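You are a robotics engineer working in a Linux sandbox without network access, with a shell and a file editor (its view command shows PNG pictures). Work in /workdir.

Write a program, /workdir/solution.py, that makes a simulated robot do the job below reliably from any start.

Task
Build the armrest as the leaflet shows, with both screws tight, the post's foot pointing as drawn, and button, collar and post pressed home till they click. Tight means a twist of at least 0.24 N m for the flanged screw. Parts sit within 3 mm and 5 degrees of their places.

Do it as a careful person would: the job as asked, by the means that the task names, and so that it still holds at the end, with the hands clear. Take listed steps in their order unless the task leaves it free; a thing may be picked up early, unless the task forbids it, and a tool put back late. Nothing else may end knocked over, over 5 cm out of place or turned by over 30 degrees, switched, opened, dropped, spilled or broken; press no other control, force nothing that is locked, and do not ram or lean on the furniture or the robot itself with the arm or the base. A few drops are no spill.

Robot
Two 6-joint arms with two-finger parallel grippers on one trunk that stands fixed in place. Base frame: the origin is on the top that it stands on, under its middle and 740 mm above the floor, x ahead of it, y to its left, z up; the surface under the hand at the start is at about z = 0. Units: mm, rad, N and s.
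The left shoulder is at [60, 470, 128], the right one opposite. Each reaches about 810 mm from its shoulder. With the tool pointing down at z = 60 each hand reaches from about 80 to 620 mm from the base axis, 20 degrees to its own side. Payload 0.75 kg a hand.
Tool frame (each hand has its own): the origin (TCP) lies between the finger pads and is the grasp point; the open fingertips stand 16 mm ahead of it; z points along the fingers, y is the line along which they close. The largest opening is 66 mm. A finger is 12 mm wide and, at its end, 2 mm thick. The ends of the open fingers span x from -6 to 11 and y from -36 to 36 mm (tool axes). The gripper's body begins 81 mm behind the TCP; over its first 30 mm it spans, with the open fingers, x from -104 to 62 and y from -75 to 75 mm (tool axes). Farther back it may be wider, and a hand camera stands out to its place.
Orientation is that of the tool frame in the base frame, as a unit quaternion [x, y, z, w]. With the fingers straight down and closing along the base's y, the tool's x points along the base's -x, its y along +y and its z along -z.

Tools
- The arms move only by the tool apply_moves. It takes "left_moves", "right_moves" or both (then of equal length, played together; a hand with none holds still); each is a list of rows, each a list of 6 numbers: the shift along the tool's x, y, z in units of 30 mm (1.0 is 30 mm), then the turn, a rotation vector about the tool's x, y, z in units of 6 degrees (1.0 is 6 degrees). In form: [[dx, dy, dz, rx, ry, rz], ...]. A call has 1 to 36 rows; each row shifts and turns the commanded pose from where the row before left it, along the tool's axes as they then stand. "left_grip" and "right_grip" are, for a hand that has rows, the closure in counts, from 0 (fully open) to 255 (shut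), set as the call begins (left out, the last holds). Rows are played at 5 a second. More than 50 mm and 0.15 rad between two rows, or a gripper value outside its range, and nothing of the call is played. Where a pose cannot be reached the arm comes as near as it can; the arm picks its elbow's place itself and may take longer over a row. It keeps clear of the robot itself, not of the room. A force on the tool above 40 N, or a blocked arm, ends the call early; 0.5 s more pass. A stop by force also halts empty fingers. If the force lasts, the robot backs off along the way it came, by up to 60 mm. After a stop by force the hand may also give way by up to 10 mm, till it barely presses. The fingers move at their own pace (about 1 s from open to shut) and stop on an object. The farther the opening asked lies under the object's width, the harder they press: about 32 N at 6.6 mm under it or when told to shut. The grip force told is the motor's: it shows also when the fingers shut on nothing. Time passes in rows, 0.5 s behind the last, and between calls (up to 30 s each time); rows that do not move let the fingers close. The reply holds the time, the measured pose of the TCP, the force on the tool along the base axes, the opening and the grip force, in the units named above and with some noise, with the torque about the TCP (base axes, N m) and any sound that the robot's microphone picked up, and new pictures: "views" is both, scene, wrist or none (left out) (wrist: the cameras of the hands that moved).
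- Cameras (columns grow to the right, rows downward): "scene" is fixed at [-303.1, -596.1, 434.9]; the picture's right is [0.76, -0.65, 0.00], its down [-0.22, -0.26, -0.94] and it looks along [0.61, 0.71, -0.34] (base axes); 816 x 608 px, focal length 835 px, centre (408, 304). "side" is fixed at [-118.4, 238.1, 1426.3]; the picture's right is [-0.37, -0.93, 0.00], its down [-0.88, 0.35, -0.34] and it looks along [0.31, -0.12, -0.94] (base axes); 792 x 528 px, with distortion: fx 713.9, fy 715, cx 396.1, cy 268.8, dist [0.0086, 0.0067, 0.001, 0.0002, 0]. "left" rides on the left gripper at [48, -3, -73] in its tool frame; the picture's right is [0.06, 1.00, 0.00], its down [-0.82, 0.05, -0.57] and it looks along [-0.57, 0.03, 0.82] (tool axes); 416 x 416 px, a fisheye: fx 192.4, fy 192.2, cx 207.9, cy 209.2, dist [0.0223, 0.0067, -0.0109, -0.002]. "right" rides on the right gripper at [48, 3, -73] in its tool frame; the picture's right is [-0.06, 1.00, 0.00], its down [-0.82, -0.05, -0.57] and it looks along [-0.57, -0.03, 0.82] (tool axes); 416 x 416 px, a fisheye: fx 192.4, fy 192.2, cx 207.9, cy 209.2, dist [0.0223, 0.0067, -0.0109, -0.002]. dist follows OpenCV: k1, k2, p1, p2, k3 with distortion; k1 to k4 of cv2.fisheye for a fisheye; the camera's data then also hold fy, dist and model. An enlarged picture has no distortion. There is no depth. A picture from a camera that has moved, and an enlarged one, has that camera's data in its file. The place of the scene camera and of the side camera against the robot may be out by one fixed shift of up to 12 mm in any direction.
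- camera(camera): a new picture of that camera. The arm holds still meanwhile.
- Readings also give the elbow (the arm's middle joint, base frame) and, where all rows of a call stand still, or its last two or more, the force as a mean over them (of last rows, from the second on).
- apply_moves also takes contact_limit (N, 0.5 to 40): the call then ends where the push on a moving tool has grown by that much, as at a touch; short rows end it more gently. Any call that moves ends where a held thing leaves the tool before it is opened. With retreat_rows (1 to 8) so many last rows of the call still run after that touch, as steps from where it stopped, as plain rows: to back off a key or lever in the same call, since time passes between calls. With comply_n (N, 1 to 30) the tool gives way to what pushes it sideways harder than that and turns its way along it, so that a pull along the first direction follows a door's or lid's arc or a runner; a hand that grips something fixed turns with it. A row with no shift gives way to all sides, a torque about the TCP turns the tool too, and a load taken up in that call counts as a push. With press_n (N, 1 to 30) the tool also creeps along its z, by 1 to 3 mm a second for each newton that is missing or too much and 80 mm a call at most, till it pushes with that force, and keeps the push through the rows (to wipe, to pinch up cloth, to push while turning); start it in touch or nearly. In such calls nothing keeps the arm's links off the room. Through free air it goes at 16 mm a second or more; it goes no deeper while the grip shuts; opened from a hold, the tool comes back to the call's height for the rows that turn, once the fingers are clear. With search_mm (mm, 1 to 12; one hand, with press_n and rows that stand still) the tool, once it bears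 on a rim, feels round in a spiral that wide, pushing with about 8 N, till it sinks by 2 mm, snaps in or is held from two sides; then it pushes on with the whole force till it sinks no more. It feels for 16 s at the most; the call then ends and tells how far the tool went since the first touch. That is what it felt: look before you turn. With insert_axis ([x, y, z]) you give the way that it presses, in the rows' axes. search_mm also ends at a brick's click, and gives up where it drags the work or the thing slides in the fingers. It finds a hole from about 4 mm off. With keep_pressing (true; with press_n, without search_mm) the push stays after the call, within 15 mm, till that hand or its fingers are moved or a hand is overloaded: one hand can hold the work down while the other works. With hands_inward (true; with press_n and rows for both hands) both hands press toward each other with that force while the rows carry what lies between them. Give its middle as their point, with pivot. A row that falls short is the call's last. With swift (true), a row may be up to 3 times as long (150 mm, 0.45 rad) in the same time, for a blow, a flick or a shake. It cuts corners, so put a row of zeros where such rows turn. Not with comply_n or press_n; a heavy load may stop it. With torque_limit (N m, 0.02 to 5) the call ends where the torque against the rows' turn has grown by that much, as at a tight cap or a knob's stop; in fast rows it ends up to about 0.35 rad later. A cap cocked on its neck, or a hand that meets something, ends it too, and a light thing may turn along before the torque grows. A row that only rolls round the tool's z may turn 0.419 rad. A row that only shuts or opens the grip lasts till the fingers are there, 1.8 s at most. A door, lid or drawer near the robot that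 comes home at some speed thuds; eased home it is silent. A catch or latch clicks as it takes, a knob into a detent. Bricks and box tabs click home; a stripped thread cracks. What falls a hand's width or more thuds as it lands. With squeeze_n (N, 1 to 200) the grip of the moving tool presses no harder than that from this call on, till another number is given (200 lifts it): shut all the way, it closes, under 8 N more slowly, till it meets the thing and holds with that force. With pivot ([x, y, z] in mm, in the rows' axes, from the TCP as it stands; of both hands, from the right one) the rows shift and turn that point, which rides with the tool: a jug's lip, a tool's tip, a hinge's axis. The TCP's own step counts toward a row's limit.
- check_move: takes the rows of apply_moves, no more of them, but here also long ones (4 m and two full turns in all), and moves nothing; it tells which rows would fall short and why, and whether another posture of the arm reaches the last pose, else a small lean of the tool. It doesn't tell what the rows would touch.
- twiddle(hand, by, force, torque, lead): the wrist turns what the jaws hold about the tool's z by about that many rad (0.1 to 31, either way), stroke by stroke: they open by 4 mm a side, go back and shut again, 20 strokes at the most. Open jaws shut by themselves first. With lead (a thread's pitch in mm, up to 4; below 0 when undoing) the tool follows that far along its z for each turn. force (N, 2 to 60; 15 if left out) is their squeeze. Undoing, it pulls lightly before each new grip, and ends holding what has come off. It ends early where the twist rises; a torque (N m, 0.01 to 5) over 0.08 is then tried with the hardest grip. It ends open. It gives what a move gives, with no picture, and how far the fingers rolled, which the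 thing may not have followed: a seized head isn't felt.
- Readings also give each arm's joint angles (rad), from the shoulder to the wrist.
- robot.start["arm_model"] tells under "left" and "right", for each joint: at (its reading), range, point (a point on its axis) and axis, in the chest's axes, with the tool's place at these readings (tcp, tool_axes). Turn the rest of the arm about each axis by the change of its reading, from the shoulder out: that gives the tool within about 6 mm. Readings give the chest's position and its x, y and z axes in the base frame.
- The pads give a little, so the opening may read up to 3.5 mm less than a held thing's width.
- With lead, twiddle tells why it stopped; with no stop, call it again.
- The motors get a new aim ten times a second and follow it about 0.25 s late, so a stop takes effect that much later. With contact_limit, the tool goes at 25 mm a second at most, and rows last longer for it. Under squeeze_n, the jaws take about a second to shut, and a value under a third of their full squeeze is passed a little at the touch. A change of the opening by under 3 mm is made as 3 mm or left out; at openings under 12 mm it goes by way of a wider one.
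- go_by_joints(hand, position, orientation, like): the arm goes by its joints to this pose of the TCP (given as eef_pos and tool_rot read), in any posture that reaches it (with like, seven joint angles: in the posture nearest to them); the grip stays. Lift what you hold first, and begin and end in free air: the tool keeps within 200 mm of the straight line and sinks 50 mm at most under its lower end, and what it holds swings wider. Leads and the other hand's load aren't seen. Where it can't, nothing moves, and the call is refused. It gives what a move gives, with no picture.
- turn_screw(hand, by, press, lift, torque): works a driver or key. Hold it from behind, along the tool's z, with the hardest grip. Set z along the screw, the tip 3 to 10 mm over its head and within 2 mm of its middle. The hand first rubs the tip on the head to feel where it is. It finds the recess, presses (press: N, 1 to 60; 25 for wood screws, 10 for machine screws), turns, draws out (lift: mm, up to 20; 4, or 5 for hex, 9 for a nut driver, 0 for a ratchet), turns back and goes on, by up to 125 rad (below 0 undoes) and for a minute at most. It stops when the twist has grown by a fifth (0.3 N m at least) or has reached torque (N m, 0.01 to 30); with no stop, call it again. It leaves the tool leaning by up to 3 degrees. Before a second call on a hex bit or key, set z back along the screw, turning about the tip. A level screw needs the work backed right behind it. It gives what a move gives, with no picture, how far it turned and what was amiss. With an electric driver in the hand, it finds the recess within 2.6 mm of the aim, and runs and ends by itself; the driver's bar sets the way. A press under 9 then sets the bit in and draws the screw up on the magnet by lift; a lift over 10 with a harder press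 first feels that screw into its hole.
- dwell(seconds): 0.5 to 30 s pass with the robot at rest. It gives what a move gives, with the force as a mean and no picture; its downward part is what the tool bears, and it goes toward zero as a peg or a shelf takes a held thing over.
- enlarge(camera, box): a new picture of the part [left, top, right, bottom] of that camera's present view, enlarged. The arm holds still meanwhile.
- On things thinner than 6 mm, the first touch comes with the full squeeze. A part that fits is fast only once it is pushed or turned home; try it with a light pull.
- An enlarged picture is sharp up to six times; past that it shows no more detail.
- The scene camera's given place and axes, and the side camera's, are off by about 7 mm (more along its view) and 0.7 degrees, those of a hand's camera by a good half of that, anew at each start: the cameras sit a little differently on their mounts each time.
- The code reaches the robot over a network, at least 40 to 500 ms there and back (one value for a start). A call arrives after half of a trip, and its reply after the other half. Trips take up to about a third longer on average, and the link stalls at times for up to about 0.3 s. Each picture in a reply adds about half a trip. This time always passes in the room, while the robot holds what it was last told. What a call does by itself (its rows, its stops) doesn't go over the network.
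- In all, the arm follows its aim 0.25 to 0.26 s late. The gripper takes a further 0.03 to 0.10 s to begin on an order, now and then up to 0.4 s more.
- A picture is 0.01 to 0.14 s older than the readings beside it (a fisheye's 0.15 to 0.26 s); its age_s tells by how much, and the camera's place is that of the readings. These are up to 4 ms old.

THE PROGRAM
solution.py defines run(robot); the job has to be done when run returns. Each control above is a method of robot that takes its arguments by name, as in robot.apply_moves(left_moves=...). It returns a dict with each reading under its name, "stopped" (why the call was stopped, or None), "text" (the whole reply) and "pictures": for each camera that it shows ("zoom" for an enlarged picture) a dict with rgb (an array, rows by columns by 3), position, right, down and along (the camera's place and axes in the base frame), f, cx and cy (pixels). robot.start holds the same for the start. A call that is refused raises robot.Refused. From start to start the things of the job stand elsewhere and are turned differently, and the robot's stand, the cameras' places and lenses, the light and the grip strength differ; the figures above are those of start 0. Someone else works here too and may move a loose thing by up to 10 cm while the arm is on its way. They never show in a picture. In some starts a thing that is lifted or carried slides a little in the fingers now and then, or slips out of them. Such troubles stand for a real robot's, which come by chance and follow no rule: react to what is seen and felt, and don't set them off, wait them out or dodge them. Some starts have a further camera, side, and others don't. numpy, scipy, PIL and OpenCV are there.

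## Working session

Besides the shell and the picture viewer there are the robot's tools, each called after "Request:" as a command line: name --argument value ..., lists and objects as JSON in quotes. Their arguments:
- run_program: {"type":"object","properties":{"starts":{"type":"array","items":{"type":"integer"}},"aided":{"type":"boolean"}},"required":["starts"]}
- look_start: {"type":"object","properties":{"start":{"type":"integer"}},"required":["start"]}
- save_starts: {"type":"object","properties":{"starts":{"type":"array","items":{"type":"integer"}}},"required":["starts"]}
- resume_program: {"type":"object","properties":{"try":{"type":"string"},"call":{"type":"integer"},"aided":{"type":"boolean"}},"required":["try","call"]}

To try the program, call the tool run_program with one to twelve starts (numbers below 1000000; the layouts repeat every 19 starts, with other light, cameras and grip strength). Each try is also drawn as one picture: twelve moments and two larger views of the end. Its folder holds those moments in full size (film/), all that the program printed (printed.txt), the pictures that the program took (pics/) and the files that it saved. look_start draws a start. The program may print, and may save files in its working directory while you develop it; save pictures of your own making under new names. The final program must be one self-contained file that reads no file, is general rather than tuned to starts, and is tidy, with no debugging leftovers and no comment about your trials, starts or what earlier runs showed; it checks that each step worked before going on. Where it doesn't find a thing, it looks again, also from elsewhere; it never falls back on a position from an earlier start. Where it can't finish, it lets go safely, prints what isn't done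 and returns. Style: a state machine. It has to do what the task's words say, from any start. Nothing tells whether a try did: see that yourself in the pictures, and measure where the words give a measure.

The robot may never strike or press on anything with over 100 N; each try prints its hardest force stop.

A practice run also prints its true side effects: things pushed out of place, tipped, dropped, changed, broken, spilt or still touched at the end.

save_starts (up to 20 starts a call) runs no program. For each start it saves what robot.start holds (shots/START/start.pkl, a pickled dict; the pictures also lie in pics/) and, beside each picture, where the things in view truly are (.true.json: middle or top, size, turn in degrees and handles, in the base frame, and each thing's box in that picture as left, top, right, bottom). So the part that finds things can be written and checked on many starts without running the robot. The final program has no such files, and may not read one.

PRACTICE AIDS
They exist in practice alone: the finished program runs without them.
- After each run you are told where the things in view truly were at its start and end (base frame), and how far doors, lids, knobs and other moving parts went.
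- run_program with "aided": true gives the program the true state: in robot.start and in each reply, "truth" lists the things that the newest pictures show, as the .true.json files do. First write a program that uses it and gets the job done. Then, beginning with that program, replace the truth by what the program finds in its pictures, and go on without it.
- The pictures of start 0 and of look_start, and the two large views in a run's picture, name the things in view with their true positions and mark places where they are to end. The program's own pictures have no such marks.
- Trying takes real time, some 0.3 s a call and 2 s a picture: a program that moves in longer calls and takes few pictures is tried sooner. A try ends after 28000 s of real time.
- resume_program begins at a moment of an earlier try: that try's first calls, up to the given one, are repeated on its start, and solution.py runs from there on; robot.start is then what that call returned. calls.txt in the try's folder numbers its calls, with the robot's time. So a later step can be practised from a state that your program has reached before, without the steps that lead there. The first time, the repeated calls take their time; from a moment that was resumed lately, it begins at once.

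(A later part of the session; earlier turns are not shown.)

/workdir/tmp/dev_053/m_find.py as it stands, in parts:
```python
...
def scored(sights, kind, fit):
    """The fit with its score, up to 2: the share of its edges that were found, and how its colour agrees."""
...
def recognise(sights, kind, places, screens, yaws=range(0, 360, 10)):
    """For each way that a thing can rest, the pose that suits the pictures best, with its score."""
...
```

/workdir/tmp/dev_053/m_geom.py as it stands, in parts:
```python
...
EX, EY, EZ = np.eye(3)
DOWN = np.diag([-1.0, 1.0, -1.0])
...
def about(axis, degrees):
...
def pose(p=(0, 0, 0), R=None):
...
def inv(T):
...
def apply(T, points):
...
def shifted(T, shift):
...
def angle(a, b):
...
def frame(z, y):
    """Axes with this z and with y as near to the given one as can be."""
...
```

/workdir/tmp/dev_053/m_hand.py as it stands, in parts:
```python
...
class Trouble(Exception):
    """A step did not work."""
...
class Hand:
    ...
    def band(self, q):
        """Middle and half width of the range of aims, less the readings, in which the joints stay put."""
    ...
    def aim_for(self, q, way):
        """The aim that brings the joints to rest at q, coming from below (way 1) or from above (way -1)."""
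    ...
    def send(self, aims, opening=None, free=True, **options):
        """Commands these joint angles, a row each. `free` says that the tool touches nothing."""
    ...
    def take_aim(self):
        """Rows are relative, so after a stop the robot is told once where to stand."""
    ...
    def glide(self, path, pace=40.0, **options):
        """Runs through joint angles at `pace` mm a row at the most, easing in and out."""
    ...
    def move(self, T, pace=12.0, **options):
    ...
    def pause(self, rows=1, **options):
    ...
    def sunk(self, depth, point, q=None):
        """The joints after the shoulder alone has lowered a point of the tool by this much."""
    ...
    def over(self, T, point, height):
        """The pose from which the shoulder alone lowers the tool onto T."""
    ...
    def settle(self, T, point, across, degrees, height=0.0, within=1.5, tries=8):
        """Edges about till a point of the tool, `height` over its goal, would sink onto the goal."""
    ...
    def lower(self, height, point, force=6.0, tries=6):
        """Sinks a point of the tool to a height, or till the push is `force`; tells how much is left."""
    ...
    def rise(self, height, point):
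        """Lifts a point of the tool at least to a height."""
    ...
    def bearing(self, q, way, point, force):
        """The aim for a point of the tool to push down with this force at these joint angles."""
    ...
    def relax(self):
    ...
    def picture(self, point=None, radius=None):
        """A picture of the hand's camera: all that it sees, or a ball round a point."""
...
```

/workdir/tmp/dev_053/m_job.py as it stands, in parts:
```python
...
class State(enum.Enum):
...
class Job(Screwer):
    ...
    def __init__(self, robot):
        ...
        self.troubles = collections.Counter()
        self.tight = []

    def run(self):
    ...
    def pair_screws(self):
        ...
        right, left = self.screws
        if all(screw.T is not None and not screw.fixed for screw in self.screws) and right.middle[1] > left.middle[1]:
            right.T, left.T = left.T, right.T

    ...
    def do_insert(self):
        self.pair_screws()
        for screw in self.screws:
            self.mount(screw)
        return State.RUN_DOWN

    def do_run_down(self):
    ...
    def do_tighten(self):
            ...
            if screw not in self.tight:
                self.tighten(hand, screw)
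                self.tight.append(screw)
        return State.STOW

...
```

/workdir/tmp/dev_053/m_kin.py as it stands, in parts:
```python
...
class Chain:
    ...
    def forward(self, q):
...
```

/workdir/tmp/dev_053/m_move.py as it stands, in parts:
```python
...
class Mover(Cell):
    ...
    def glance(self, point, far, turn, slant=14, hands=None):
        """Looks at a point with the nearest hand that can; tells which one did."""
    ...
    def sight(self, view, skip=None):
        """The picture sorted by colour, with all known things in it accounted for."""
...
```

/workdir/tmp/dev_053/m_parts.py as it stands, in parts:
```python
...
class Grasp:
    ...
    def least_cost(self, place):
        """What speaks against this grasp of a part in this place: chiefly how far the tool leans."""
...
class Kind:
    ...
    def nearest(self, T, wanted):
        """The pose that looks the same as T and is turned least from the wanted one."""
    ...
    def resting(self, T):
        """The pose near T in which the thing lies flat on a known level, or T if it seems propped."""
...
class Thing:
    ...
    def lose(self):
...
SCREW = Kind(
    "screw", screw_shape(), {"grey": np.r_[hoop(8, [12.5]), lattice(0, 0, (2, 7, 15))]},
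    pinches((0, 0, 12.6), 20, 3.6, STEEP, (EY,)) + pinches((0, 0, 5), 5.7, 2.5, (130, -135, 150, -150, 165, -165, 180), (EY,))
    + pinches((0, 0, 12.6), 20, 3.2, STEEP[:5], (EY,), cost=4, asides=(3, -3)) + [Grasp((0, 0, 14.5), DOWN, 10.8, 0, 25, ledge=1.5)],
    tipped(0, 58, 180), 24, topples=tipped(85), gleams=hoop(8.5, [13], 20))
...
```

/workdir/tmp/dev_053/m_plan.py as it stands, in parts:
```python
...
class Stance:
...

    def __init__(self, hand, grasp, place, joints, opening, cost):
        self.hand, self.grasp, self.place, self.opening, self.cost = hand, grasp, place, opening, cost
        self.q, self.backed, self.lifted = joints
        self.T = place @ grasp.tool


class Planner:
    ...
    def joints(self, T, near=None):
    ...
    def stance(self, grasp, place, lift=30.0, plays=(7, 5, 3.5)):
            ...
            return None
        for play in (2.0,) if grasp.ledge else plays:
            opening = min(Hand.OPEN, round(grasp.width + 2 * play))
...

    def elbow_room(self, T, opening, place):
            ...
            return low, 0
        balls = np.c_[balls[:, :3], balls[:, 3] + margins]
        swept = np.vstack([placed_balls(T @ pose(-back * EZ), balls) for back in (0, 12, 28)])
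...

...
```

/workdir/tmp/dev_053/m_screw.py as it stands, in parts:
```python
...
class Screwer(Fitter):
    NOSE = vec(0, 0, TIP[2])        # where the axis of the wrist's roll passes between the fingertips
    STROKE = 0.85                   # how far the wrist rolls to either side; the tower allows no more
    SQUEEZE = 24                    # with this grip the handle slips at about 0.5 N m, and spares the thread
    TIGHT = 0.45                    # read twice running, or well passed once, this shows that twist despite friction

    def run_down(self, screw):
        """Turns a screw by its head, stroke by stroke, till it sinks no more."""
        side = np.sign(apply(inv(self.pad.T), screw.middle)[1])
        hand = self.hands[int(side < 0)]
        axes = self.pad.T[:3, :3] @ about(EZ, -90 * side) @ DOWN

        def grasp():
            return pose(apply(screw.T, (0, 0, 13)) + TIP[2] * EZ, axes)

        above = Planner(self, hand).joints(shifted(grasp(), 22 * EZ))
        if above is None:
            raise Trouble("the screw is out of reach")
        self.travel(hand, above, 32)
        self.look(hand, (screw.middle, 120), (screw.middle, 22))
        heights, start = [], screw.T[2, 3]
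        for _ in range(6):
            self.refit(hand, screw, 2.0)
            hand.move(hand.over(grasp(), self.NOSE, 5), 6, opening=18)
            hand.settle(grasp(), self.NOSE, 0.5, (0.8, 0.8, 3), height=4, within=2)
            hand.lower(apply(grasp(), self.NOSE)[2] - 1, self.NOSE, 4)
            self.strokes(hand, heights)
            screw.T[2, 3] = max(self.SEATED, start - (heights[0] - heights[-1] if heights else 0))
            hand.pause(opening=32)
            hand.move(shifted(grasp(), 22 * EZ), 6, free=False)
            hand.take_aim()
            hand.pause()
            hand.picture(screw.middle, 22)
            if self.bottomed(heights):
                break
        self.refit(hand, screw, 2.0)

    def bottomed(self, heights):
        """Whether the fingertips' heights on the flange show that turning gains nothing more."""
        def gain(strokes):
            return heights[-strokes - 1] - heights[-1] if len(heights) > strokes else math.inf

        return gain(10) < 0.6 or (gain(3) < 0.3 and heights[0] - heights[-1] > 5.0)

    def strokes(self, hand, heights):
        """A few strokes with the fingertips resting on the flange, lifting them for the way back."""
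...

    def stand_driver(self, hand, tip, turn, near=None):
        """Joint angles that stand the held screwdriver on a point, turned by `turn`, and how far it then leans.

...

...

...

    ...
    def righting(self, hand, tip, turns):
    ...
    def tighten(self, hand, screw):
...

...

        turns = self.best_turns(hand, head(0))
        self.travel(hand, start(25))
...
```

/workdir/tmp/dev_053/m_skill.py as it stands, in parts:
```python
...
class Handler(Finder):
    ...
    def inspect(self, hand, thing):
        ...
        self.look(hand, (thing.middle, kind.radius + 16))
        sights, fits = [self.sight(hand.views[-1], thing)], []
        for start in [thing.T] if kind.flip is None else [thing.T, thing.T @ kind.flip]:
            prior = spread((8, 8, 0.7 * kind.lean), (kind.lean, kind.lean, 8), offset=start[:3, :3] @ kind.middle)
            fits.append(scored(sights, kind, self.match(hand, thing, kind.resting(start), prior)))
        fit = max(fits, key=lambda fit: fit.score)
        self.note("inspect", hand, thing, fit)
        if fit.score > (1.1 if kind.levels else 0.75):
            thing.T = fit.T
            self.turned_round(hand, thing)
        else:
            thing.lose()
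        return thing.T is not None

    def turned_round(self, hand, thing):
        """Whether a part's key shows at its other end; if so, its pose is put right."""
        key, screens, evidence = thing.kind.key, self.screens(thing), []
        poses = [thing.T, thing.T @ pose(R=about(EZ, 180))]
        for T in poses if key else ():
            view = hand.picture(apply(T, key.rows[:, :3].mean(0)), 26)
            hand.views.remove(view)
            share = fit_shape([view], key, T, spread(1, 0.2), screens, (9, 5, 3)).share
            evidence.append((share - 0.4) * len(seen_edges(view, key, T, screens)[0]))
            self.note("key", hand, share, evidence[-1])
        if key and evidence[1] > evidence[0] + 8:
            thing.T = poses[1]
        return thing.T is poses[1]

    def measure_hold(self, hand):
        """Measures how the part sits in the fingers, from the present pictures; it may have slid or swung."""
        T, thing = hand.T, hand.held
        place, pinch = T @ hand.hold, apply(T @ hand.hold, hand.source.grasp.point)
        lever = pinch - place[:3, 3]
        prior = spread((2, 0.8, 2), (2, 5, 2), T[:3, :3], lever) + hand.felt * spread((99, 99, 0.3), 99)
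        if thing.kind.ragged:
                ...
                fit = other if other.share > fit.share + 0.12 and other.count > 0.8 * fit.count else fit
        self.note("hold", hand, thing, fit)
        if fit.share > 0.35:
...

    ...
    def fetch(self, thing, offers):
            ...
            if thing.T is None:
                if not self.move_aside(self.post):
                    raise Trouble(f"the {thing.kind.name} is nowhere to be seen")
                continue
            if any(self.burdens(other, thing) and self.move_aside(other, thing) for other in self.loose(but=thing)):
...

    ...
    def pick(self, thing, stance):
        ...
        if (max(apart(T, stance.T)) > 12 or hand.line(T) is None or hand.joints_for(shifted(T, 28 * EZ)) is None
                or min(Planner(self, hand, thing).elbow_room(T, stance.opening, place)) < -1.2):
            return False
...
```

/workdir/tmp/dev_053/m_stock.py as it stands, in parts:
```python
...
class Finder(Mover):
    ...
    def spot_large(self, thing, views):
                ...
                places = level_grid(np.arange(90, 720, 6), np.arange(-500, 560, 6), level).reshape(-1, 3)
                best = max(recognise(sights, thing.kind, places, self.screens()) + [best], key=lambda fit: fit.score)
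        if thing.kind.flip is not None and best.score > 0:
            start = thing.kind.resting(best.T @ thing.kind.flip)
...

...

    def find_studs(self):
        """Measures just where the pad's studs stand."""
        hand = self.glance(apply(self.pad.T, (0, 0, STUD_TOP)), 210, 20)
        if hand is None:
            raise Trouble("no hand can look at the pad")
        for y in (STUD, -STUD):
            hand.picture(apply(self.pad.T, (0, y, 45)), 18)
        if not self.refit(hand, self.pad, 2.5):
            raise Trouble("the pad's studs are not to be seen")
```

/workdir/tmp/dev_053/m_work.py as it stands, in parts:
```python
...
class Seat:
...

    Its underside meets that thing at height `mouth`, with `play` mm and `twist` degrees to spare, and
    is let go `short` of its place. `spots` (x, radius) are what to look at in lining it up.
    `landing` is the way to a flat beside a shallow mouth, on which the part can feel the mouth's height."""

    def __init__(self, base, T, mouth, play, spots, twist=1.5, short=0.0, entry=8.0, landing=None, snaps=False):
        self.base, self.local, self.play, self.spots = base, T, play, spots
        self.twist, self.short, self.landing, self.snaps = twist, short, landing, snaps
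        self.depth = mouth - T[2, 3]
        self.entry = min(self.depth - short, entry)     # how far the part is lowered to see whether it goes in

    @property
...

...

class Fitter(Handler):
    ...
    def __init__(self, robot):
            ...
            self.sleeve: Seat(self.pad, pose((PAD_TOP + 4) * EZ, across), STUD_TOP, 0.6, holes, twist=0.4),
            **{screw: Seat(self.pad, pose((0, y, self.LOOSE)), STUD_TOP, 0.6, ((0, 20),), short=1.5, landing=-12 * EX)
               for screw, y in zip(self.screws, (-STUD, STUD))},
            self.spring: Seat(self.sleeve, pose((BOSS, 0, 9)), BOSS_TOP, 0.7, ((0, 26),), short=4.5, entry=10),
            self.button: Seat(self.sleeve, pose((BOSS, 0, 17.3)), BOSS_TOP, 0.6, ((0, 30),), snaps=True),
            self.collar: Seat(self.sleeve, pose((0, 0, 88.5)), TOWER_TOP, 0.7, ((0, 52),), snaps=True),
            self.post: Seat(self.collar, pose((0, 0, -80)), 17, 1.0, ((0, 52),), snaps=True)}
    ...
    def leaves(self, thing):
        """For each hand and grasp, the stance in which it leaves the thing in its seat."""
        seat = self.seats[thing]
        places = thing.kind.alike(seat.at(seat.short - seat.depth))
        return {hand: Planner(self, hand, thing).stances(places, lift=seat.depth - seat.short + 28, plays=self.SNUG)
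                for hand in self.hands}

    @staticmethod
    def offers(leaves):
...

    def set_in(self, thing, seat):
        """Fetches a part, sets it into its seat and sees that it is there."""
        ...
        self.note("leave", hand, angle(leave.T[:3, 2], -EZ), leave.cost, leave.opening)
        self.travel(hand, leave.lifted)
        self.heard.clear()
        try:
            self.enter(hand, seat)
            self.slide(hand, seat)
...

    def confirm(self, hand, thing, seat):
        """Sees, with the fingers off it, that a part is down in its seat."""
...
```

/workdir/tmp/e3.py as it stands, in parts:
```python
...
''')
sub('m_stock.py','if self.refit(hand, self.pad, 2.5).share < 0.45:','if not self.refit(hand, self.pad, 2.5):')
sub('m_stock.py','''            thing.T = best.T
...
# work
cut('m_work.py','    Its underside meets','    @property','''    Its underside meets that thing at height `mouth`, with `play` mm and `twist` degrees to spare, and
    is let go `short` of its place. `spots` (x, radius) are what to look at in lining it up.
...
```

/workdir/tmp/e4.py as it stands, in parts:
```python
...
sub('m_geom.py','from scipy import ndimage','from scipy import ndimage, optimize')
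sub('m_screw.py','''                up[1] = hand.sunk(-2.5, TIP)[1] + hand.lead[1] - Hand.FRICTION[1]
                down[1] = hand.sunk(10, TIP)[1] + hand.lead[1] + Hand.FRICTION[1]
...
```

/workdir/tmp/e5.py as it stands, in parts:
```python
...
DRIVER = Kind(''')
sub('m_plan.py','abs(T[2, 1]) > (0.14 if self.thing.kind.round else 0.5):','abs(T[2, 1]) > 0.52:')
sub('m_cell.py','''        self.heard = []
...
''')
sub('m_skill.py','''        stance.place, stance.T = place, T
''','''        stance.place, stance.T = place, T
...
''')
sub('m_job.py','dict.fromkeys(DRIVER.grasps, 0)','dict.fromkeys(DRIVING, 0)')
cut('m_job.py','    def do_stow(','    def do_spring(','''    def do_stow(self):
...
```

```bash
cd /workdir && cat > tmp/e1.py <<'E'
from ed import *
# ---- seats, recheck, confirm
cut('m_work.py','    Its underside meets','        self.depth = mouth','''    Its underside meets that thing at height `mouth`, with `play` mm and `twist` degrees to spare, and
    is let go `short` of its place. `spots` (x, radius) are what to look at in lining it up.
    `landing` is the way to a flat beside a shallow mouth, on which the part can feel the mouth's height.
    A part that looks more than `slack` too high is not in."""

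    def __init__(self, base, T, mouth, play, spots, twist=1.5, short=0.0, entry=8.0, landing=None, slack=3.0, snaps=False):
        self.base, self.local, self.play, self.spots = base, T, play, spots
        self.twist, self.short, self.landing, self.slack, self.snaps = twist, short, landing, slack, snaps
        self.turns = itertools.cycle((20, 75, -30))     # of a hand that has another look at it
''')
sub('m_work.py','short=1.5, landing=-12 * EX)','short=1.5, landing=-12 * EX, slack=5)')
sub('m_work.py','short=4.5, entry=10)','short=4.5, entry=10, slack=8)')
sub('m_work.py','((0, 30),), snaps=True)','((0, 30),), slack=8, snaps=True)')
sub('m_work.py','((0, 52),), snaps=True)','((0, 52),), slack=8, snaps=True)',2)
sub('m_work.py','''        seat = self.seats[thing]
        if not thing.fixed:
            self.set_in(thing, seat)
''','''        seat = self.seats[thing]
        if not thing.fixed and self.near_seat(thing):
            self.recheck(thing, seat)
        if not thing.fixed:
            self.set_in(thing, seat)
''')
sub('m_work.py','''    def set_in(self, thing, seat):''','''    def near_seat(self, thing):
        spot = thing.last if thing.T is None else thing.middle
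        return spot is not None and math.dist(spot, apply(self.seats[thing].T, thing.kind.middle)) < 70

    def recheck(self, thing, seat):
        """Looks from a new side whether a part that was let go or lost near its seat is in it after all."""
        known, thing.T = thing.T, seat.T
        hands = self.hands if apply(inv(self.pad.T), thing.middle)[1] > 20 else self.hands[::-1]
        with contextlib.suppress(Trouble):
            hand = self.glance(thing.middle, 150 + thing.kind.radius / 2, next(seat.turns), 24, hands)
            if hand:
                self.confirm(hand, thing, seat)
        if not thing.fixed and known is not None and thing.T is None:
            thing.T = known

    def set_in(self, thing, seat):''')
sub('m_work.py','''        self.travel(hand, leave.lifted)
        self.heard.clear()
''','''        self.heard.clear()
        self.travel(hand, leave.lifted)
''')
cut('m_work.py','    def confirm(self',None,'''    def askew(self, hand, thing, seat):
        """The best fit of a part that leans in the mouth of its seat, or has come down beside it."""
        middle, starts = thing.middle, [shifted(thing.T, 5 * EZ)]
        prior = spread(2.5, (9, 9, 2), offset=middle - thing.T[:3, 3])
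        if thing.kind is SCREW:
            starts = [pose(middle, about(about(EZ, way) @ EX, 28)) @ pose(-middle) @ thing.T for way in range(0, 360, 45)]
        elif not seat.snaps and thing.kind.levels:
            starts, prior = [shifted(thing.T, seat.depth * EZ)], spread((8, 8, 4), (3, 3, 6))
        return max((self.match(hand, thing, start, prior) for start in starts), key=lambda fit: fit.share)

    def confirm(self, hand, thing, seat):
        """Sees, with the fingers off it, that a part is down in its seat."""
        kind = thing.kind
        thing.T = goal = kind.nearest(seat.T, thing.T)
        self.look(hand, (thing.middle, kind.radius + 14))
        fits = [self.match(hand, thing, shifted(goal, height * EZ), spread((1.5, 1.5, 3), (2.5, 2.5, 1.5))) for height in (0, 5, 11)]
        fit = max(fits, key=lambda fit: fit.share - 0.01 * abs(fit.p[2] - goal[2, 3]))
        self.note("confirm", hand, thing, fit)
        if not thing.fixed:
            if (seat.snaps or fit.share < 0.65) and not kind.ragged:
                other = self.askew(hand, thing, seat)
                self.note("askew", hand, thing, other)
                fit = other if other.share > fit.share + (0.05 if seat.snaps else 0.15) else fit
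            thing.T, off = fit.T, fit.p - goal[:3, 3]
            if fit.share < 0.5 or self.dull(hand.views[-1], thing):
                thing.lose()
                raise Trouble(f"the {kind.name} is not in its place")
            if off[2] > seat.slack or math.hypot(*off[:2]) > 6 or angle(fit.T[:3, 2], goal[:3, 2]) > 8:
                raise Trouble(f"the {kind.name} is not down in its place")
            if self.turned_round(hand, thing, 8):
                raise Trouble(f"the {kind.name} is the wrong way round")
        thing.T, thing.fixed = goal, True
        self.refit(hand, thing)
''')
# ---- skill
cut('m_skill.py','        sights, fits = [self.sight','    def measure_hold','''        sights, fits = [self.sight(hand.views[-1], thing)], []
        aloft = np.all(np.abs(apply(inv(self.jig), thing.middle) - (0, 0, PAD_TOP + 100)) < (45, 125, 100))     # on the pad
        for start in [thing.T] if kind.flip is None else [thing.T, thing.T @ kind.flip]:
            lean = max(kind.lean, 4 * aloft)
            prior = spread((8, 8, 0.7 * lean), (lean, lean, 8), offset=start[:3, :3] @ kind.middle)
            fits.append(scored(sights, kind, self.match(hand, thing, start if aloft else kind.resting(start), prior)))
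        fit = max(fits, key=lambda fit: fit.score)
        self.note("inspect", hand, thing, fit)
        if fit.score > (0.55 if aloft else 1.1 if kind.levels else 0.75):
            thing.T = fit.T
            self.turned_round(hand, thing)
        else:
            thing.lose()
        return thing.T is not None

    def turned_round(self, hand, thing, least=-math.inf):
        """Whether a part's key shows better at its other end, and by the `least` evidence; if so, its pose is put right."""
        key, screens, evidence = thing.kind.key, self.screens(thing), []
        poses = [thing.T, thing.T @ pose(R=about(EZ, 180))]
        for T in poses if key else ():
            view = hand.picture(apply(T, key.rows[:, :3].mean(0)), 26)
            hand.views.remove(view)
            share = fit_shape([view], key, T, spread(1, 0.2), screens, (9, 5, 3)).share
            evidence.append((share - 0.4) * len(seen_edges(view, key, T, screens)[0]))
            self.note("key", hand, share, evidence[-1])
        if key and evidence[1] > max(evidence[0] + 8, least):
            thing.T = poses[1]
        return thing.T is poses[1]

''')
cut('m_skill.py','        prior = spread((2, 0.8, 2), (2, 5, 2)','        self.note("hold"','''        prior = spread((2, 0.8, 2), (2, 2 if thing.kind.ragged else 5, 2), T[:3, :3], lever) + hand.felt * spread((99, 99, 0.3), 99)
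        if thing.kind.ragged:
            prior += spread((99, 99, 0.2), 99, frame(pinch - (T @ hand.mount)[:3, 3], T[:3, 1]), lever)
        fit = self.match(hand, thing, place, prior)
        starts = [shifted(place, -slide * EZ) for slide in (7, 14, 21) if fit.share < 0.75 and slide < thing.kind.radius / 3]
        starts += [pose(pinch, about(T[:3, 1], swing)) @ pose(-pinch) @ place for swing in (0, 20, -20) if fit.share < 0.6]
        for start in starts:
            other = self.match(hand, thing, start, spread((4, 0.8, 4), (3, 9, 3), T[:3, :3], lever))
            fit = other if other.share > fit.share + 0.12 and other.count > 0.8 * fit.count else fit
''')
sub('m_skill.py','''                if not self.move_aside(self.post):
                    raise Trouble(f"the {thing.kind.name} is nowhere to be seen")
''','''                hidden = thing.last is None or (self.post.T is not None and math.dist(thing.last, self.post.middle) < 110)
                if not (hidden and self.move_aside(self.post)):
                    raise Trouble(f"the {thing.kind.name} is nowhere to be seen")
''')
sub('m_skill.py','.elbow_room(T, stance.opening, place)) < -1.2','.elbow_room(T, stance.opening, place, stance.berth)) < -1.2')
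# ---- planner
sub('m_plan.py','''    def __init__(self, hand, grasp, place, joints, opening, cost):
        self.hand, self.grasp, self.place, self.opening, self.cost = hand, grasp, place, opening, cost
''','''    def __init__(self, hand, grasp, place, joints, opening, berth, cost):
        self.hand, self.grasp, self.place, self.opening, self.berth, self.cost = hand, grasp, place, opening, berth, cost
''')
cut('m_plan.py','        for play in (2.0,) if','        balls = np.c_[balls[:, :3], balls[:, 3] + margins]','''        plays, room = (2.0,) if grasp.ledge else plays, 0
        for play, berth in [(play, 7) for play in plays] + [(plays[-1], 3.5)]:
            if berth < 7 and room < -3.5:
                break
            opening = min(Hand.OPEN, round(grasp.width + 2 * play))
            low, room = self.elbow_room(T, opening, place, berth)
            if min(low, room) > 0:
                stretch = max(self.stretch(q) for q in joints)
                cost = (grasp.least_cost(place) + (max(0, stretch - 560) / 25) ** 2 + 6 * max(0, 1 - spare / 0.08)
                        + (plays[0] - play) / 2 + 1.5 * max(0, 1 - room / 8) + 2 * max(0, 1.5 - low) + 4 * (7 - berth)
                        + max(0, abs(joints[0][5]) - 2.2) + 2 * max(0, 0.7 - joints[0][4]) + self.hand.mishaps[grasp])
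                return Stance(self.hand, grasp, place, joints, opening, berth, cost)
        return None

    def elbow_room(self, T, opening, place, berth):
        """What the gripper has to spare on its way into a grasp: over the bench, and from the things round about.

        Its body keeps a `berth` from them, its fingers less."""
        balls = hand_balls(opening)
        low = (apply(T, balls[:, :3])[:, 2] - balls[:, 3] - np.interp(balls[:, 2], (-80, -20, 16), (12, 4, 0))).min()
        if low < -2:
            return low, -math.inf
        margins = np.interp(balls[:, 2], (-80, -20, 16), (berth, 3, 1))
''')
# ---- stock
sub('m_stock.py','''                best = max(recognise(sights, thing.kind, places, self.screens()) + [best], key=lambda fit: fit.score)
''','''                fits = recognise(sights, thing.kind, places, self.screens())
                fits = [fit for fit in fits if apply(inv(self.jig) @ fit.T, thing.kind.middle)[1] < 490]
                best = max(fits + [best], key=lambda fit: fit.score)
''')
cut('m_stock.py','    def find_studs',None,'''    def find_studs(self):
        """Measures just where the pad's studs stand, if need be from a second side."""
        for turn in (20, 70):
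            hand = self.glance(apply(self.pad.T, (0, 0, STUD_TOP)), 210, turn)
            if hand:
                for y in (STUD, -STUD):
                    hand.picture(apply(self.pad.T, (0, y, 45)), 18)
                if self.refit(hand, self.pad, 2.5):
                    return
''')
# ---- screws
cut('m_screw.py','    STROKE = 0.85','    def stand_driver','''    STROKE = 0.85                   # how far the wrist rolls to either side; the tower allows no more
    SPAN = 15.5                     # the opening at which both fingertips rest on a screw's flange
    TIGHT = 0.28                    # N m beyond the joints' friction, to be read twice or well passed once

    def __init__(self, robot):
        super().__init__(robot)
        self.squeeze = 26           # with this grip the handle slips before the thread is harmed
        self.idle = [0.2]           # torque readings while the screwdriver turned freely

    def run_down(self, screw):
        """Turns a screw by its head, stroke by stroke, till it sinks no more."""
        side = np.sign(apply(inv(self.pad.T), screw.middle)[1])
        hand = self.hands[int(side < 0)]
        axes = self.pad.T[:3, :3] @ about(EZ, -90 * side) @ DOWN

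        def grasp():
            return pose(apply(screw.T, (0, 0, 13)) + TIP[2] * EZ, axes)

        above = Planner(self, hand).joints(shifted(grasp(), 22 * EZ))
        if above is None:
            raise Trouble("the screw is out of reach")
        self.travel(hand, above, 32)
        self.look(hand, (screw.middle, 120), (screw.middle, 22))
        self.refit(hand, screw, 2.0)
        heights, start = [], screw.T[2, 3]
        for _ in range(8):
            hand.move(hand.over(grasp(), self.NOSE, 5), 6, opening=self.SPAN)
            hand.settle(grasp(), self.NOSE, 0.5, (0.8, 0.8, 3), height=4, within=2)
            hand.lower(apply(grasp(), self.NOSE)[2] - 1, self.NOSE, 4)
            sound = self.strokes(hand, heights, start)
            screw.T[2, 3] = max(self.SEATED, start - (heights[0] - heights[-1] if heights else 0))
            hand.pause(opening=32)
            hand.move(shifted(grasp(), 22 * EZ), 6, free=False)
            hand.take_aim()
            hand.pause()
            hand.picture(screw.middle, 22)
            if not self.refit(hand, screw, 2.0) and not sound and screw.T[2, 3] > self.LOOSE - 2:
                screw.fixed = False
                raise Trouble("the screw has tipped out of its stud")
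            if self.bottomed(heights, start):
                break

    def bottomed(self, heights, start):
        """Whether the fingertips' heights on the flange of a screw that began at `start` show that turning gains no more."""
        def gain(strokes):
            return heights[-strokes - 1] - heights[-1] if len(heights) > strokes else math.inf

        return gain(10) < 0.6 or (gain(3) < 0.3 and start - heights[0] + heights[-1] < self.SEATED + 1)

    def strokes(self, hand, heights, start):
        """A few strokes with the fingertips resting on the flange, lifting them for the way back.

        Tells whether the fingers had the screw's head each time."""
        first, last = hand.aim[5] - self.STROKE, hand.aim[5] + self.STROKE
        centre, roll = apply(hand.T, self.NOSE), np.eye(6)[5]
        try:
            for count in range(9):
                up, down = hand.aim.copy(), hand.aim.copy()
                up[1] = hand.aim_for(hand.sunk(-4, TIP), -1)[1]
                down[1], down[5] = hand.aim_for(hand.sunk(10, TIP), 1)[1], first
                hand.send([hand.aim, up, up + (first - up[5]) * roll, down, down], opening=self.SPAN, free=False)
                height = apply(hand.chain.forward(hand.q), self.NOSE)[2]
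                if np.linalg.norm((apply(hand.T, self.NOSE) - centre)[:2]) > 2.2:
                    return count > 0
                hand.send([down, down + (last - first) * roll], opening=0, free=False)
                self.note("stroke", hand, height, apply(hand.T, self.NOSE) - centre, hand.force, hand.torque[2], hand.opening)
                if not 7 < hand.opening < 11.5:
                    return False
                heights.append(height)
                if self.bottomed(heights, start):
                    break
        except Stopped:
            hand.pause(opening=self.SPAN)
            return False
        return True

''')
cut('m_screw.py','        turns = self.best_turns(hand, head(0))',None,'''        turns, twists = self.best_turns(hand, head(0)), []
        self.travel(hand, start(25))
        hand.pause(opening=0, squeeze_n=self.squeeze)
        self.look(hand, (head(40), 120), (head(14), 30))
        hand.felt = True
        self.sight_tip(hand, screw)
        for _ in range(9):
            hand.glide([hand.sunk(-9, hand.hold[:3, 3], start(0))], 8)
            hand.pause()
            hand.picture(head(4), 22)
            self.sight_tip(hand, screw)
            hand.settle(hand.calibration.forward(start(0)), hand.hold[:3, 3], 0.8, 2.5, height=6, within=2.5)
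            hand.lower(head(-8)[2], hand.hold[:3, 3])
            self.feel_depth(hand, head(-1.5)[2], 6)
            way_back = self.turn(hand, self.righting(hand, head(-1.5), turns), twists)
            if self.reached(twists):
                self.tight.append(screw)
            hand.relax()
            hand.rise(head(4)[2], hand.hold[:3, 3])
            hand.glide([hand.sunk(-11, hand.hold[:3, 3], q) for q in way_back], 26)
            if screw in self.tight:
                hand.glide([start(25)], 8, opening=0, squeeze_n=200)
                return
            screw.T[2, 3] = max(self.SEATED, screw.T[2, 3] - 0.25)
        raise Trouble("the screw does not get tight")

    def reached(self, twists):
        return max(twists) > self.TIGHT + 0.08 or sum(twist > self.TIGHT for twist in twists) > 1

    def sight_tip(self, hand, screw):
        if not self.still_holds(hand):
            raise Trouble("the screwdriver slipped out of the fingers")
        if hand.opening < hand.source.grasp.width - 6.5:
            self.squeeze += 4
            raise Trouble("the screwdriver has rolled to the fingertips")
        self.refit(hand, screw)
        if not self.measure_hold(hand):
            raise Trouble("the screwdriver's tip is not to be seen")
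        if angle(hand.hold[:3, 2], hand.source.grasp.tool[2, :3]) > 11:
            raise Trouble("the screwdriver has swung in the fingers")

    def turn(self, hand, path, twists):
        """One swing with the bit pressed into the recess, till the full twist is met or the handle rolls in the fingers.

        Adds what it reads to `twists`, and returns the way back."""
        point, ways, press, opening = hand.hold[:3, 3], [np.zeros(6)], 10.0, hand.opening
        for a, b in zip(path, path[1:]):
            ways.append(np.clip(ways[-1] + 5 * (b - a) / hand.band(b)[1], -1, 1))
        for rows in np.array_split(np.arange(len(path)), 10):
            hand.send([hand.bearing(path[k], ways[k], point, press) for k in rows], free=False)
            self.note("turn", hand, rows[-1], apply(hand.T, point), hand.force, hand.torque, hand.opening)
            twists.append(hand.torque[2] - max(np.median(self.idle), 0.1))
            self.idle += [hand.torque[2]] * int(hand.torque[2] < 0.33)
            if self.reached(twists) or hand.opening < opening - 3.5:
                return path[rows[-1]::-1]
            press = np.clip(press + 0.5 * (10 - hand.force[2]), 2, 18)
        return path[::-1]
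''')
sub('m_screw.py','''        self.idle = [0.2] ''','''        self.tight = []
        self.idle = [0.2] ''')
# ---- job
sub('m_job.py','''        self.tight = []
''','')
sub('m_job.py','all(screw.T is not None and not screw.fixed for screw in self.screws)','not any(screw.T is None or self.near_seat(screw) for screw in self.screws)')
sub('m_job.py','''        for screw in self.screws:
            self.run_down(screw)
        return State.TIGHTEN
''','''        if not all(screw.fixed for screw in self.screws):
            return State.INSERT
        for screw in self.screws:
            if screw.T[2, 3] > self.SEATED + 1.5:
                self.run_down(screw)
        if self.troubles[self.state] < 4 and any(screw.T[2, 3] > self.SEATED + 2.5 for screw in self.screws):
            raise Trouble("a screw is not down yet")
        return State.TIGHTEN
''')
sub('m_job.py','''                self.tighten(hand, screw)
                self.tight.append(screw)
''','''                self.tighten(hand, screw)
''')
E
cd tmp && python e1.py && cd .. && head -30 dev/m_geom.py | grep -n import; sed -n '/def elbow_room/,/def cheapest/p' dev/m_plan.py; grep -n "Stance(" dev/*.py tmp/t50.py; grep -n "elbow_room" dev/*.py tmp/*.py | cut -c1-120
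```

```text
1:import collections
2:import contextlib
3:import enum
4:import functools
5:import itertools
6:import math
8:import cv2
9:import numpy as np
10:from scipy import ndimage, optimize
11:from scipy.spatial.transform import Rotation
    def elbow_room(self, T, opening, place, berth):
        """What the gripper has to spare on its way into a grasp: over the bench, and from the things round about.

        Its body keeps a `berth` from them, its fingers less."""
        balls = hand_balls(opening)
        low = (apply(T, balls[:, :3])[:, 2] - balls[:, 3] - np.interp(balls[:, 2], (-80, -20, 16), (12, 4, 0))).min()
        if low < -2:
            return low, -math.inf
        margins = np.interp(balls[:, 2], (-80, -20, 16), (berth, 3, 1))
        balls = np.c_[balls[:, :3], balls[:, 3] + margins]
        swept = np.vstack([placed_balls(T @ pose(-back * EZ), balls) for back in (0, 12, 28)])
        room = self.room.clearance(swept, 10)
        return low, room if room < -2 or Room([(self.thing.kind.shape, place)]).clearance(swept, 10) > 0 else -2

    def cheapest(self, offers, places, **options):
dev/m_plan.py:112:                return Stance(self.hand, grasp, place, joints, opening, berth, cost)
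dev/m_plan.py:106:            low, room = self.elbow_room(T, opening, place, berth)
dev/m_plan.py:115:    def elbow_room(self, T, opening, place, berth):
dev/m_skill.py:110:                or min(Planner(self, hand, thing).elbow_room(T, stance.opening, place, stance.berth))
tmp/e1.py:128:sub('m_skill.py','.elbow_room(T, stance.opening, place)) < -1.2','.elbow_room(T, stance.opening, place, st
tmp/e1.py:140:            low, room = self.elbow_room(T, opening, place, berth)
tmp/e1.py:149:    def elbow_room(self, T, opening, place, berth):
tmp/t96.py:14:    return 'load %.3f arm %.0f stretch %.0f'%(load,pl.room.clearance(arm_balls(hand,J[0])),max(pl.stretch(
```

```bash
cd /workdir && python - <<'E'
import re,glob
for r in sorted(glob.glob('runs/053_*'))+sorted(glob.glob('runs/051_*')):
    H={'l':[],'r':[]}
    for l in open(r+'/trace.txt'):
        p=l.split()
        if p[2]=='5' and p[3]=='run_down' or (p[2]=='5' and p[3]=='strokes'):
            m=re.search(r'\| \[([^\]]*)\]',l); H[p[1]].append(float(m.group(1).split()[2]))
    print(r[5:],*['%s n%d %s..%s'%(k,len(v),v[:2],v[-3:]) for k,v in H.items() if v])
E
```

```text
053_start23 l n29 [57.8, 57.5]..[51.1, 50.9, 51.1] r n13 [53.6, 58.0]..[50.6, 51.2, 51.5]
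053_start27 l n29 [58.2, 58.1]..[52.7, 52.1, 51.6] r n27 [58.7, 58.5]..[51.9, 51.9, 51.8]
053_start31 l n29 [58.4, 58.2]..[51.6, 51.1, 51.7] r n32 [58.2, 58.0]..[51.3, 51.1, 51.2]
053_start33 l n28 [58.4, 58.0]..[51.4, 51.0, 51.3] r n27 [57.8, 57.5]..[50.8, 50.7, 50.8]
053_start36 l n29 [57.9, 57.6]..[50.9, 50.9, 50.8] r n28 [58.3, 58.0]..[51.6, 51.3, 51.8]
053_start37
053_start38
053_start39 l n11 [57.5, 50.9]..[57.5, 57.1, 57.0] r n28 [58.1, 58.0]..[51.9, 51.6, 51.4]
053_start40 l n29 [57.2, 57.2]..[50.6, 50.4, 50.3] r n29 [58.1, 57.6]..[50.9, 50.9, 51.0]
053_start41 l n30 [57.7, 57.7]..[51.1, 51.1, 51.2] r n27 [58.3, 58.4]..[53.2, 52.8, 52.5]
053_start43 l n29 [58.1, 57.9]..[51.6, 51.3, 51.3] r n30 [58.4, 58.3]..[52.1, 51.6, 51.3]
053_start44
051_start20 l n31 [58.7, 58.4]..[51.7, 51.4, 51.6] r n30 [58.6, 58.5]..[51.7, 51.6, 51.7]
051_start23
051_start27
051_start29 l n28 [58.4, 57.9]..[51.6, 51.0, 51.5] r n28 [58.3, 57.9]..[51.6, 51.4, 51.4]
051_start30 l n28 [58.2, 58.1]..[51.5, 51.6, 51.4] r n27 [57.9, 57.6]..[51.1, 51.1, 51.3]
051_start31 l n29 [58.3, 58.0]..[51.2, 51.5, 51.4] r n28 [58.3, 58.0]..[51.3, 51.0, 51.8]
051_start32 l n28 [58.3, 58.1]..[51.4, 51.6, 51.6] r n28 [57.8, 58.1]..[51.4, 51.1, 51.3]
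051_start33 l n28 [58.3, 58.2]..[51.2, 51.3, 51.2] r n14 [58.5, 58.4]..[56.2, 56.2, 56.7]
051_start34 l n28 [57.6, 57.6]..[51.1, 51.4, 51.3] r n31 [58.3, 57.9]..[50.9, 52.0, 51.4]
051_start35 l n21 [58.2, 58.3]..[53.2, 53.2, 52.9] r n29 [58.2, 57.9]..[51.6, 51.4, 51.2]
051_start36 l n28 [58.3, 58.0]..[51.0, 51.2, 51.2] r n19 [58.4, 58.1]..[54.7, 54.5, 58.0]
051_start37 l n28 [58.4, 57.9]..[51.0, 51.1, 51.4] r n31 [58.2, 58.1]..[50.8, 51.0, 51.2]
```

```bash
cd /workdir && cat > tmp/e1.py <<'E'
from ed import *
sub('m_screw.py','        heights, start = [], screw.T[2, 3]\n','        heights = []\n')
sub('m_screw.py','''            sound = self.strokes(hand, heights, start)
            screw.T[2, 3] = max(self.SEATED, start - (heights[0] - heights[-1] if heights else 0))
''','''            sound = self.strokes(hand, heights)
            if heights:
                screw.T[2, 3] = np.clip(heights[-1], self.SEATED, self.LOOSE)
''')
sub('m_screw.py','self.bottomed(heights, start)','self.bottomed(heights)',2)
sub('m_screw.py','''    def bottomed(self, heights, start):
        """Whether the fingertips' heights on the flange of a screw that began at `start` show that turning gains no more."""''','''    def bottomed(self, heights):
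        """Whether a screw's heights, as the fingertips felt them on its flange, show that turning gains no more."""''')
sub('m_screw.py','start - heights[0] + heights[-1] < self.SEATED + 1)','heights[-1] < self.SEATED + 0.9)')
sub('m_screw.py','def strokes(self, hand, heights, start):','def strokes(self, hand, heights):')
sub('m_screw.py','height = apply(hand.chain.forward(hand.q), self.NOSE)[2]','height = apply(hand.T, self.NOSE)[2] - 13')
cut('m_work.py','        fits = [self.match(hand, thing, shifted(goal','            if (seat.snaps or fit.share','''        if not thing.fixed:
            fits = [self.match(hand, thing, shifted(goal, height * EZ), spread((1.5, 1.5, 3), (2.5, 2.5, 1.5))) for height in (0, 5, 11)]
            fit = max(fits, key=lambda fit: fit.share - 0.01 * abs(fit.p[2] - goal[2, 3]))
            self.note("confirm", hand, thing, fit)
''')
E
cd tmp && python e1.py && cd .. && sed -n '/def confirm/,$p' dev/m_work.py && python build.py tmp/built.py && python -c "
import sys; sys.path.insert(0,'tmp'); import built; print('ok')" && cat tmp/t50.py | head -30
```

```text
    def confirm(self, hand, thing, seat):
        """Sees, with the fingers off it, that a part is down in its seat."""
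        kind = thing.kind
        thing.T = goal = kind.nearest(seat.T, thing.T)
        self.look(hand, (thing.middle, kind.radius + 14))
        if not thing.fixed:
            fits = [self.match(hand, thing, shifted(goal, height * EZ), spread((1.5, 1.5, 3), (2.5, 2.5, 1.5))) for height in (0, 5, 11)]
            fit = max(fits, key=lambda fit: fit.share - 0.01 * abs(fit.p[2] - goal[2, 3]))
            self.note("confirm", hand, thing, fit)
            if (seat.snaps or fit.share < 0.65) and not kind.ragged:
                other = self.askew(hand, thing, seat)
                self.note("askew", hand, thing, other)
                fit = other if other.share > fit.share + (0.05 if seat.snaps else 0.15) else fit
            thing.T, off = fit.T, fit.p - goal[:3, 3]
            if fit.share < 0.5 or self.dull(hand.views[-1], thing):
                thing.lose()
                raise Trouble(f"the {kind.name} is not in its place")
            if off[2] > seat.slack or math.hypot(*off[:2]) > 6 or angle(fit.T[:3, 2], goal[:3, 2]) > 8:
                raise Trouble(f"the {kind.name} is not down in its place")
            if self.turned_round(hand, thing, 8):
                raise Trouble(f"the {kind.name} is the wrong way round")
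        thing.T, thing.fixed = goal, True
        self.refit(hand, thing)
3011 lines; longest 157
ok
import sys; sys.path.insert(0,'/workdir/dev')
from fake import *
class Plan(Job):
    def note(s,*a): pass
    def find_studs(s): pass
    def search(s,*a): pass
    def pick(s,thing,take): s.take=take; return True
    def shift(s,thing,p):
        p=p[1:]
        s.line+=f' <{thing.kind.name[:3]} {p[0].hand.side[0]}{tl(p[0])}/{tl(p[1])} z{p[0].grasp.point[2]:.0f} to {fmt(apply(p[1].place,thing.kind.middle)[:2].round())} tilt {angle(p[1].place[:3,2],EZ):.0f}>'
        thing.T=p[1].place; s.shifts=getattr(s,'shifts',0)+1
        if thing.kind is SCREW and 100>angle(thing.T[:3,2],EZ)>70: thing.T=pose(thing.middle*(1,1,0),about(EZ,heading(thing.T[:3,2])+90))@SCREW.rests[1]
    def mount(s,thing):
        t0=time.time(); leaves=s.leaves(thing); offers=s.offers(leaves)
        try:
            s.fetch(thing,offers); take=s.take
            lv=leaves[take.hand][take.grasp]; s.line+=f' {thing.kind.name[:3]}:{take.hand.side[0]}{tl(take)}/{tl(lv)}{"h"*(take.grasp.ledge>0)}({take.cost:.0f},w{max(st.hand.calibration.loads(q)[1,0] for st in (take,lv) for q in (st.q,st.lifted))*100:.0f})'
        except Trouble as e: s.line+=f' {thing.kind.name[:3]}:NONE{[len(v) for v in leaves.values()]}@{fmt(thing.middle.round())}{fmt(thing.T[:3,2])}'
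        if time.time()-t0>5: s.line+='[%.0fs]'%(time.time()-t0)
        thing.T=s.seats[thing].T; thing.fixed=True
tl=lambda st:'%.0f'%angle(st.T[:3,2],-EZ)
def dry(c,name,driver=True):
    c.__class__=Plan; c.line=name
    if c.missing(): print(name,'missing',[t.kind.name for t in c.missing()]); return
    t0=time.time()
    try: c.do_arrange()
    except Trouble as e: c.line+=f' ARR:{e}'
    c.line+=' A[%.0fs]'%(time.time()-t0)
    for f in (c.do_plate,c.do_sleeve,c.do_insert): f()
    if driver:
```

```bash
cd /workdir && cat > tmp/e1.py <<'E'
from ed import *
sub('m_work.py','''        known, thing.T = thing.T, seat.T
''','''        known, guess = thing.T, seat.T
        thing.T = guess
''')
sub('m_work.py','''        if not thing.fixed and known is not None and thing.T is None:
''','''        if thing.T is None or thing.T is guess:
''')
E
cd tmp && python e1.py && timeout 500 python t50.py 0 17 18 2>&1 | cut -c1-420; cd .. ; cmp solution.py tmp/devsol.py
```

```text
17 A[7s] pla:l0/0(2,w76) sle:l0/0(1,w74) scr:l10/10(4,w83) scr:l0/0(2,w63) drv:1 spr:r10/10(2,w74) but:r10/10(1,w74) col:r20/20(3,w78) pos:r16/73(16,w72)
18 A[6s] pla:l10/10(4,w83) sle:l20/20(2,w79) scr:r0/0(1,w72) scr:l0/0(1,w82) drv:1 spr:r10/10(3,w72) but:r10/10(1,w72) col:r40/40(7,w69) pos:r16/73(14,w74)
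```

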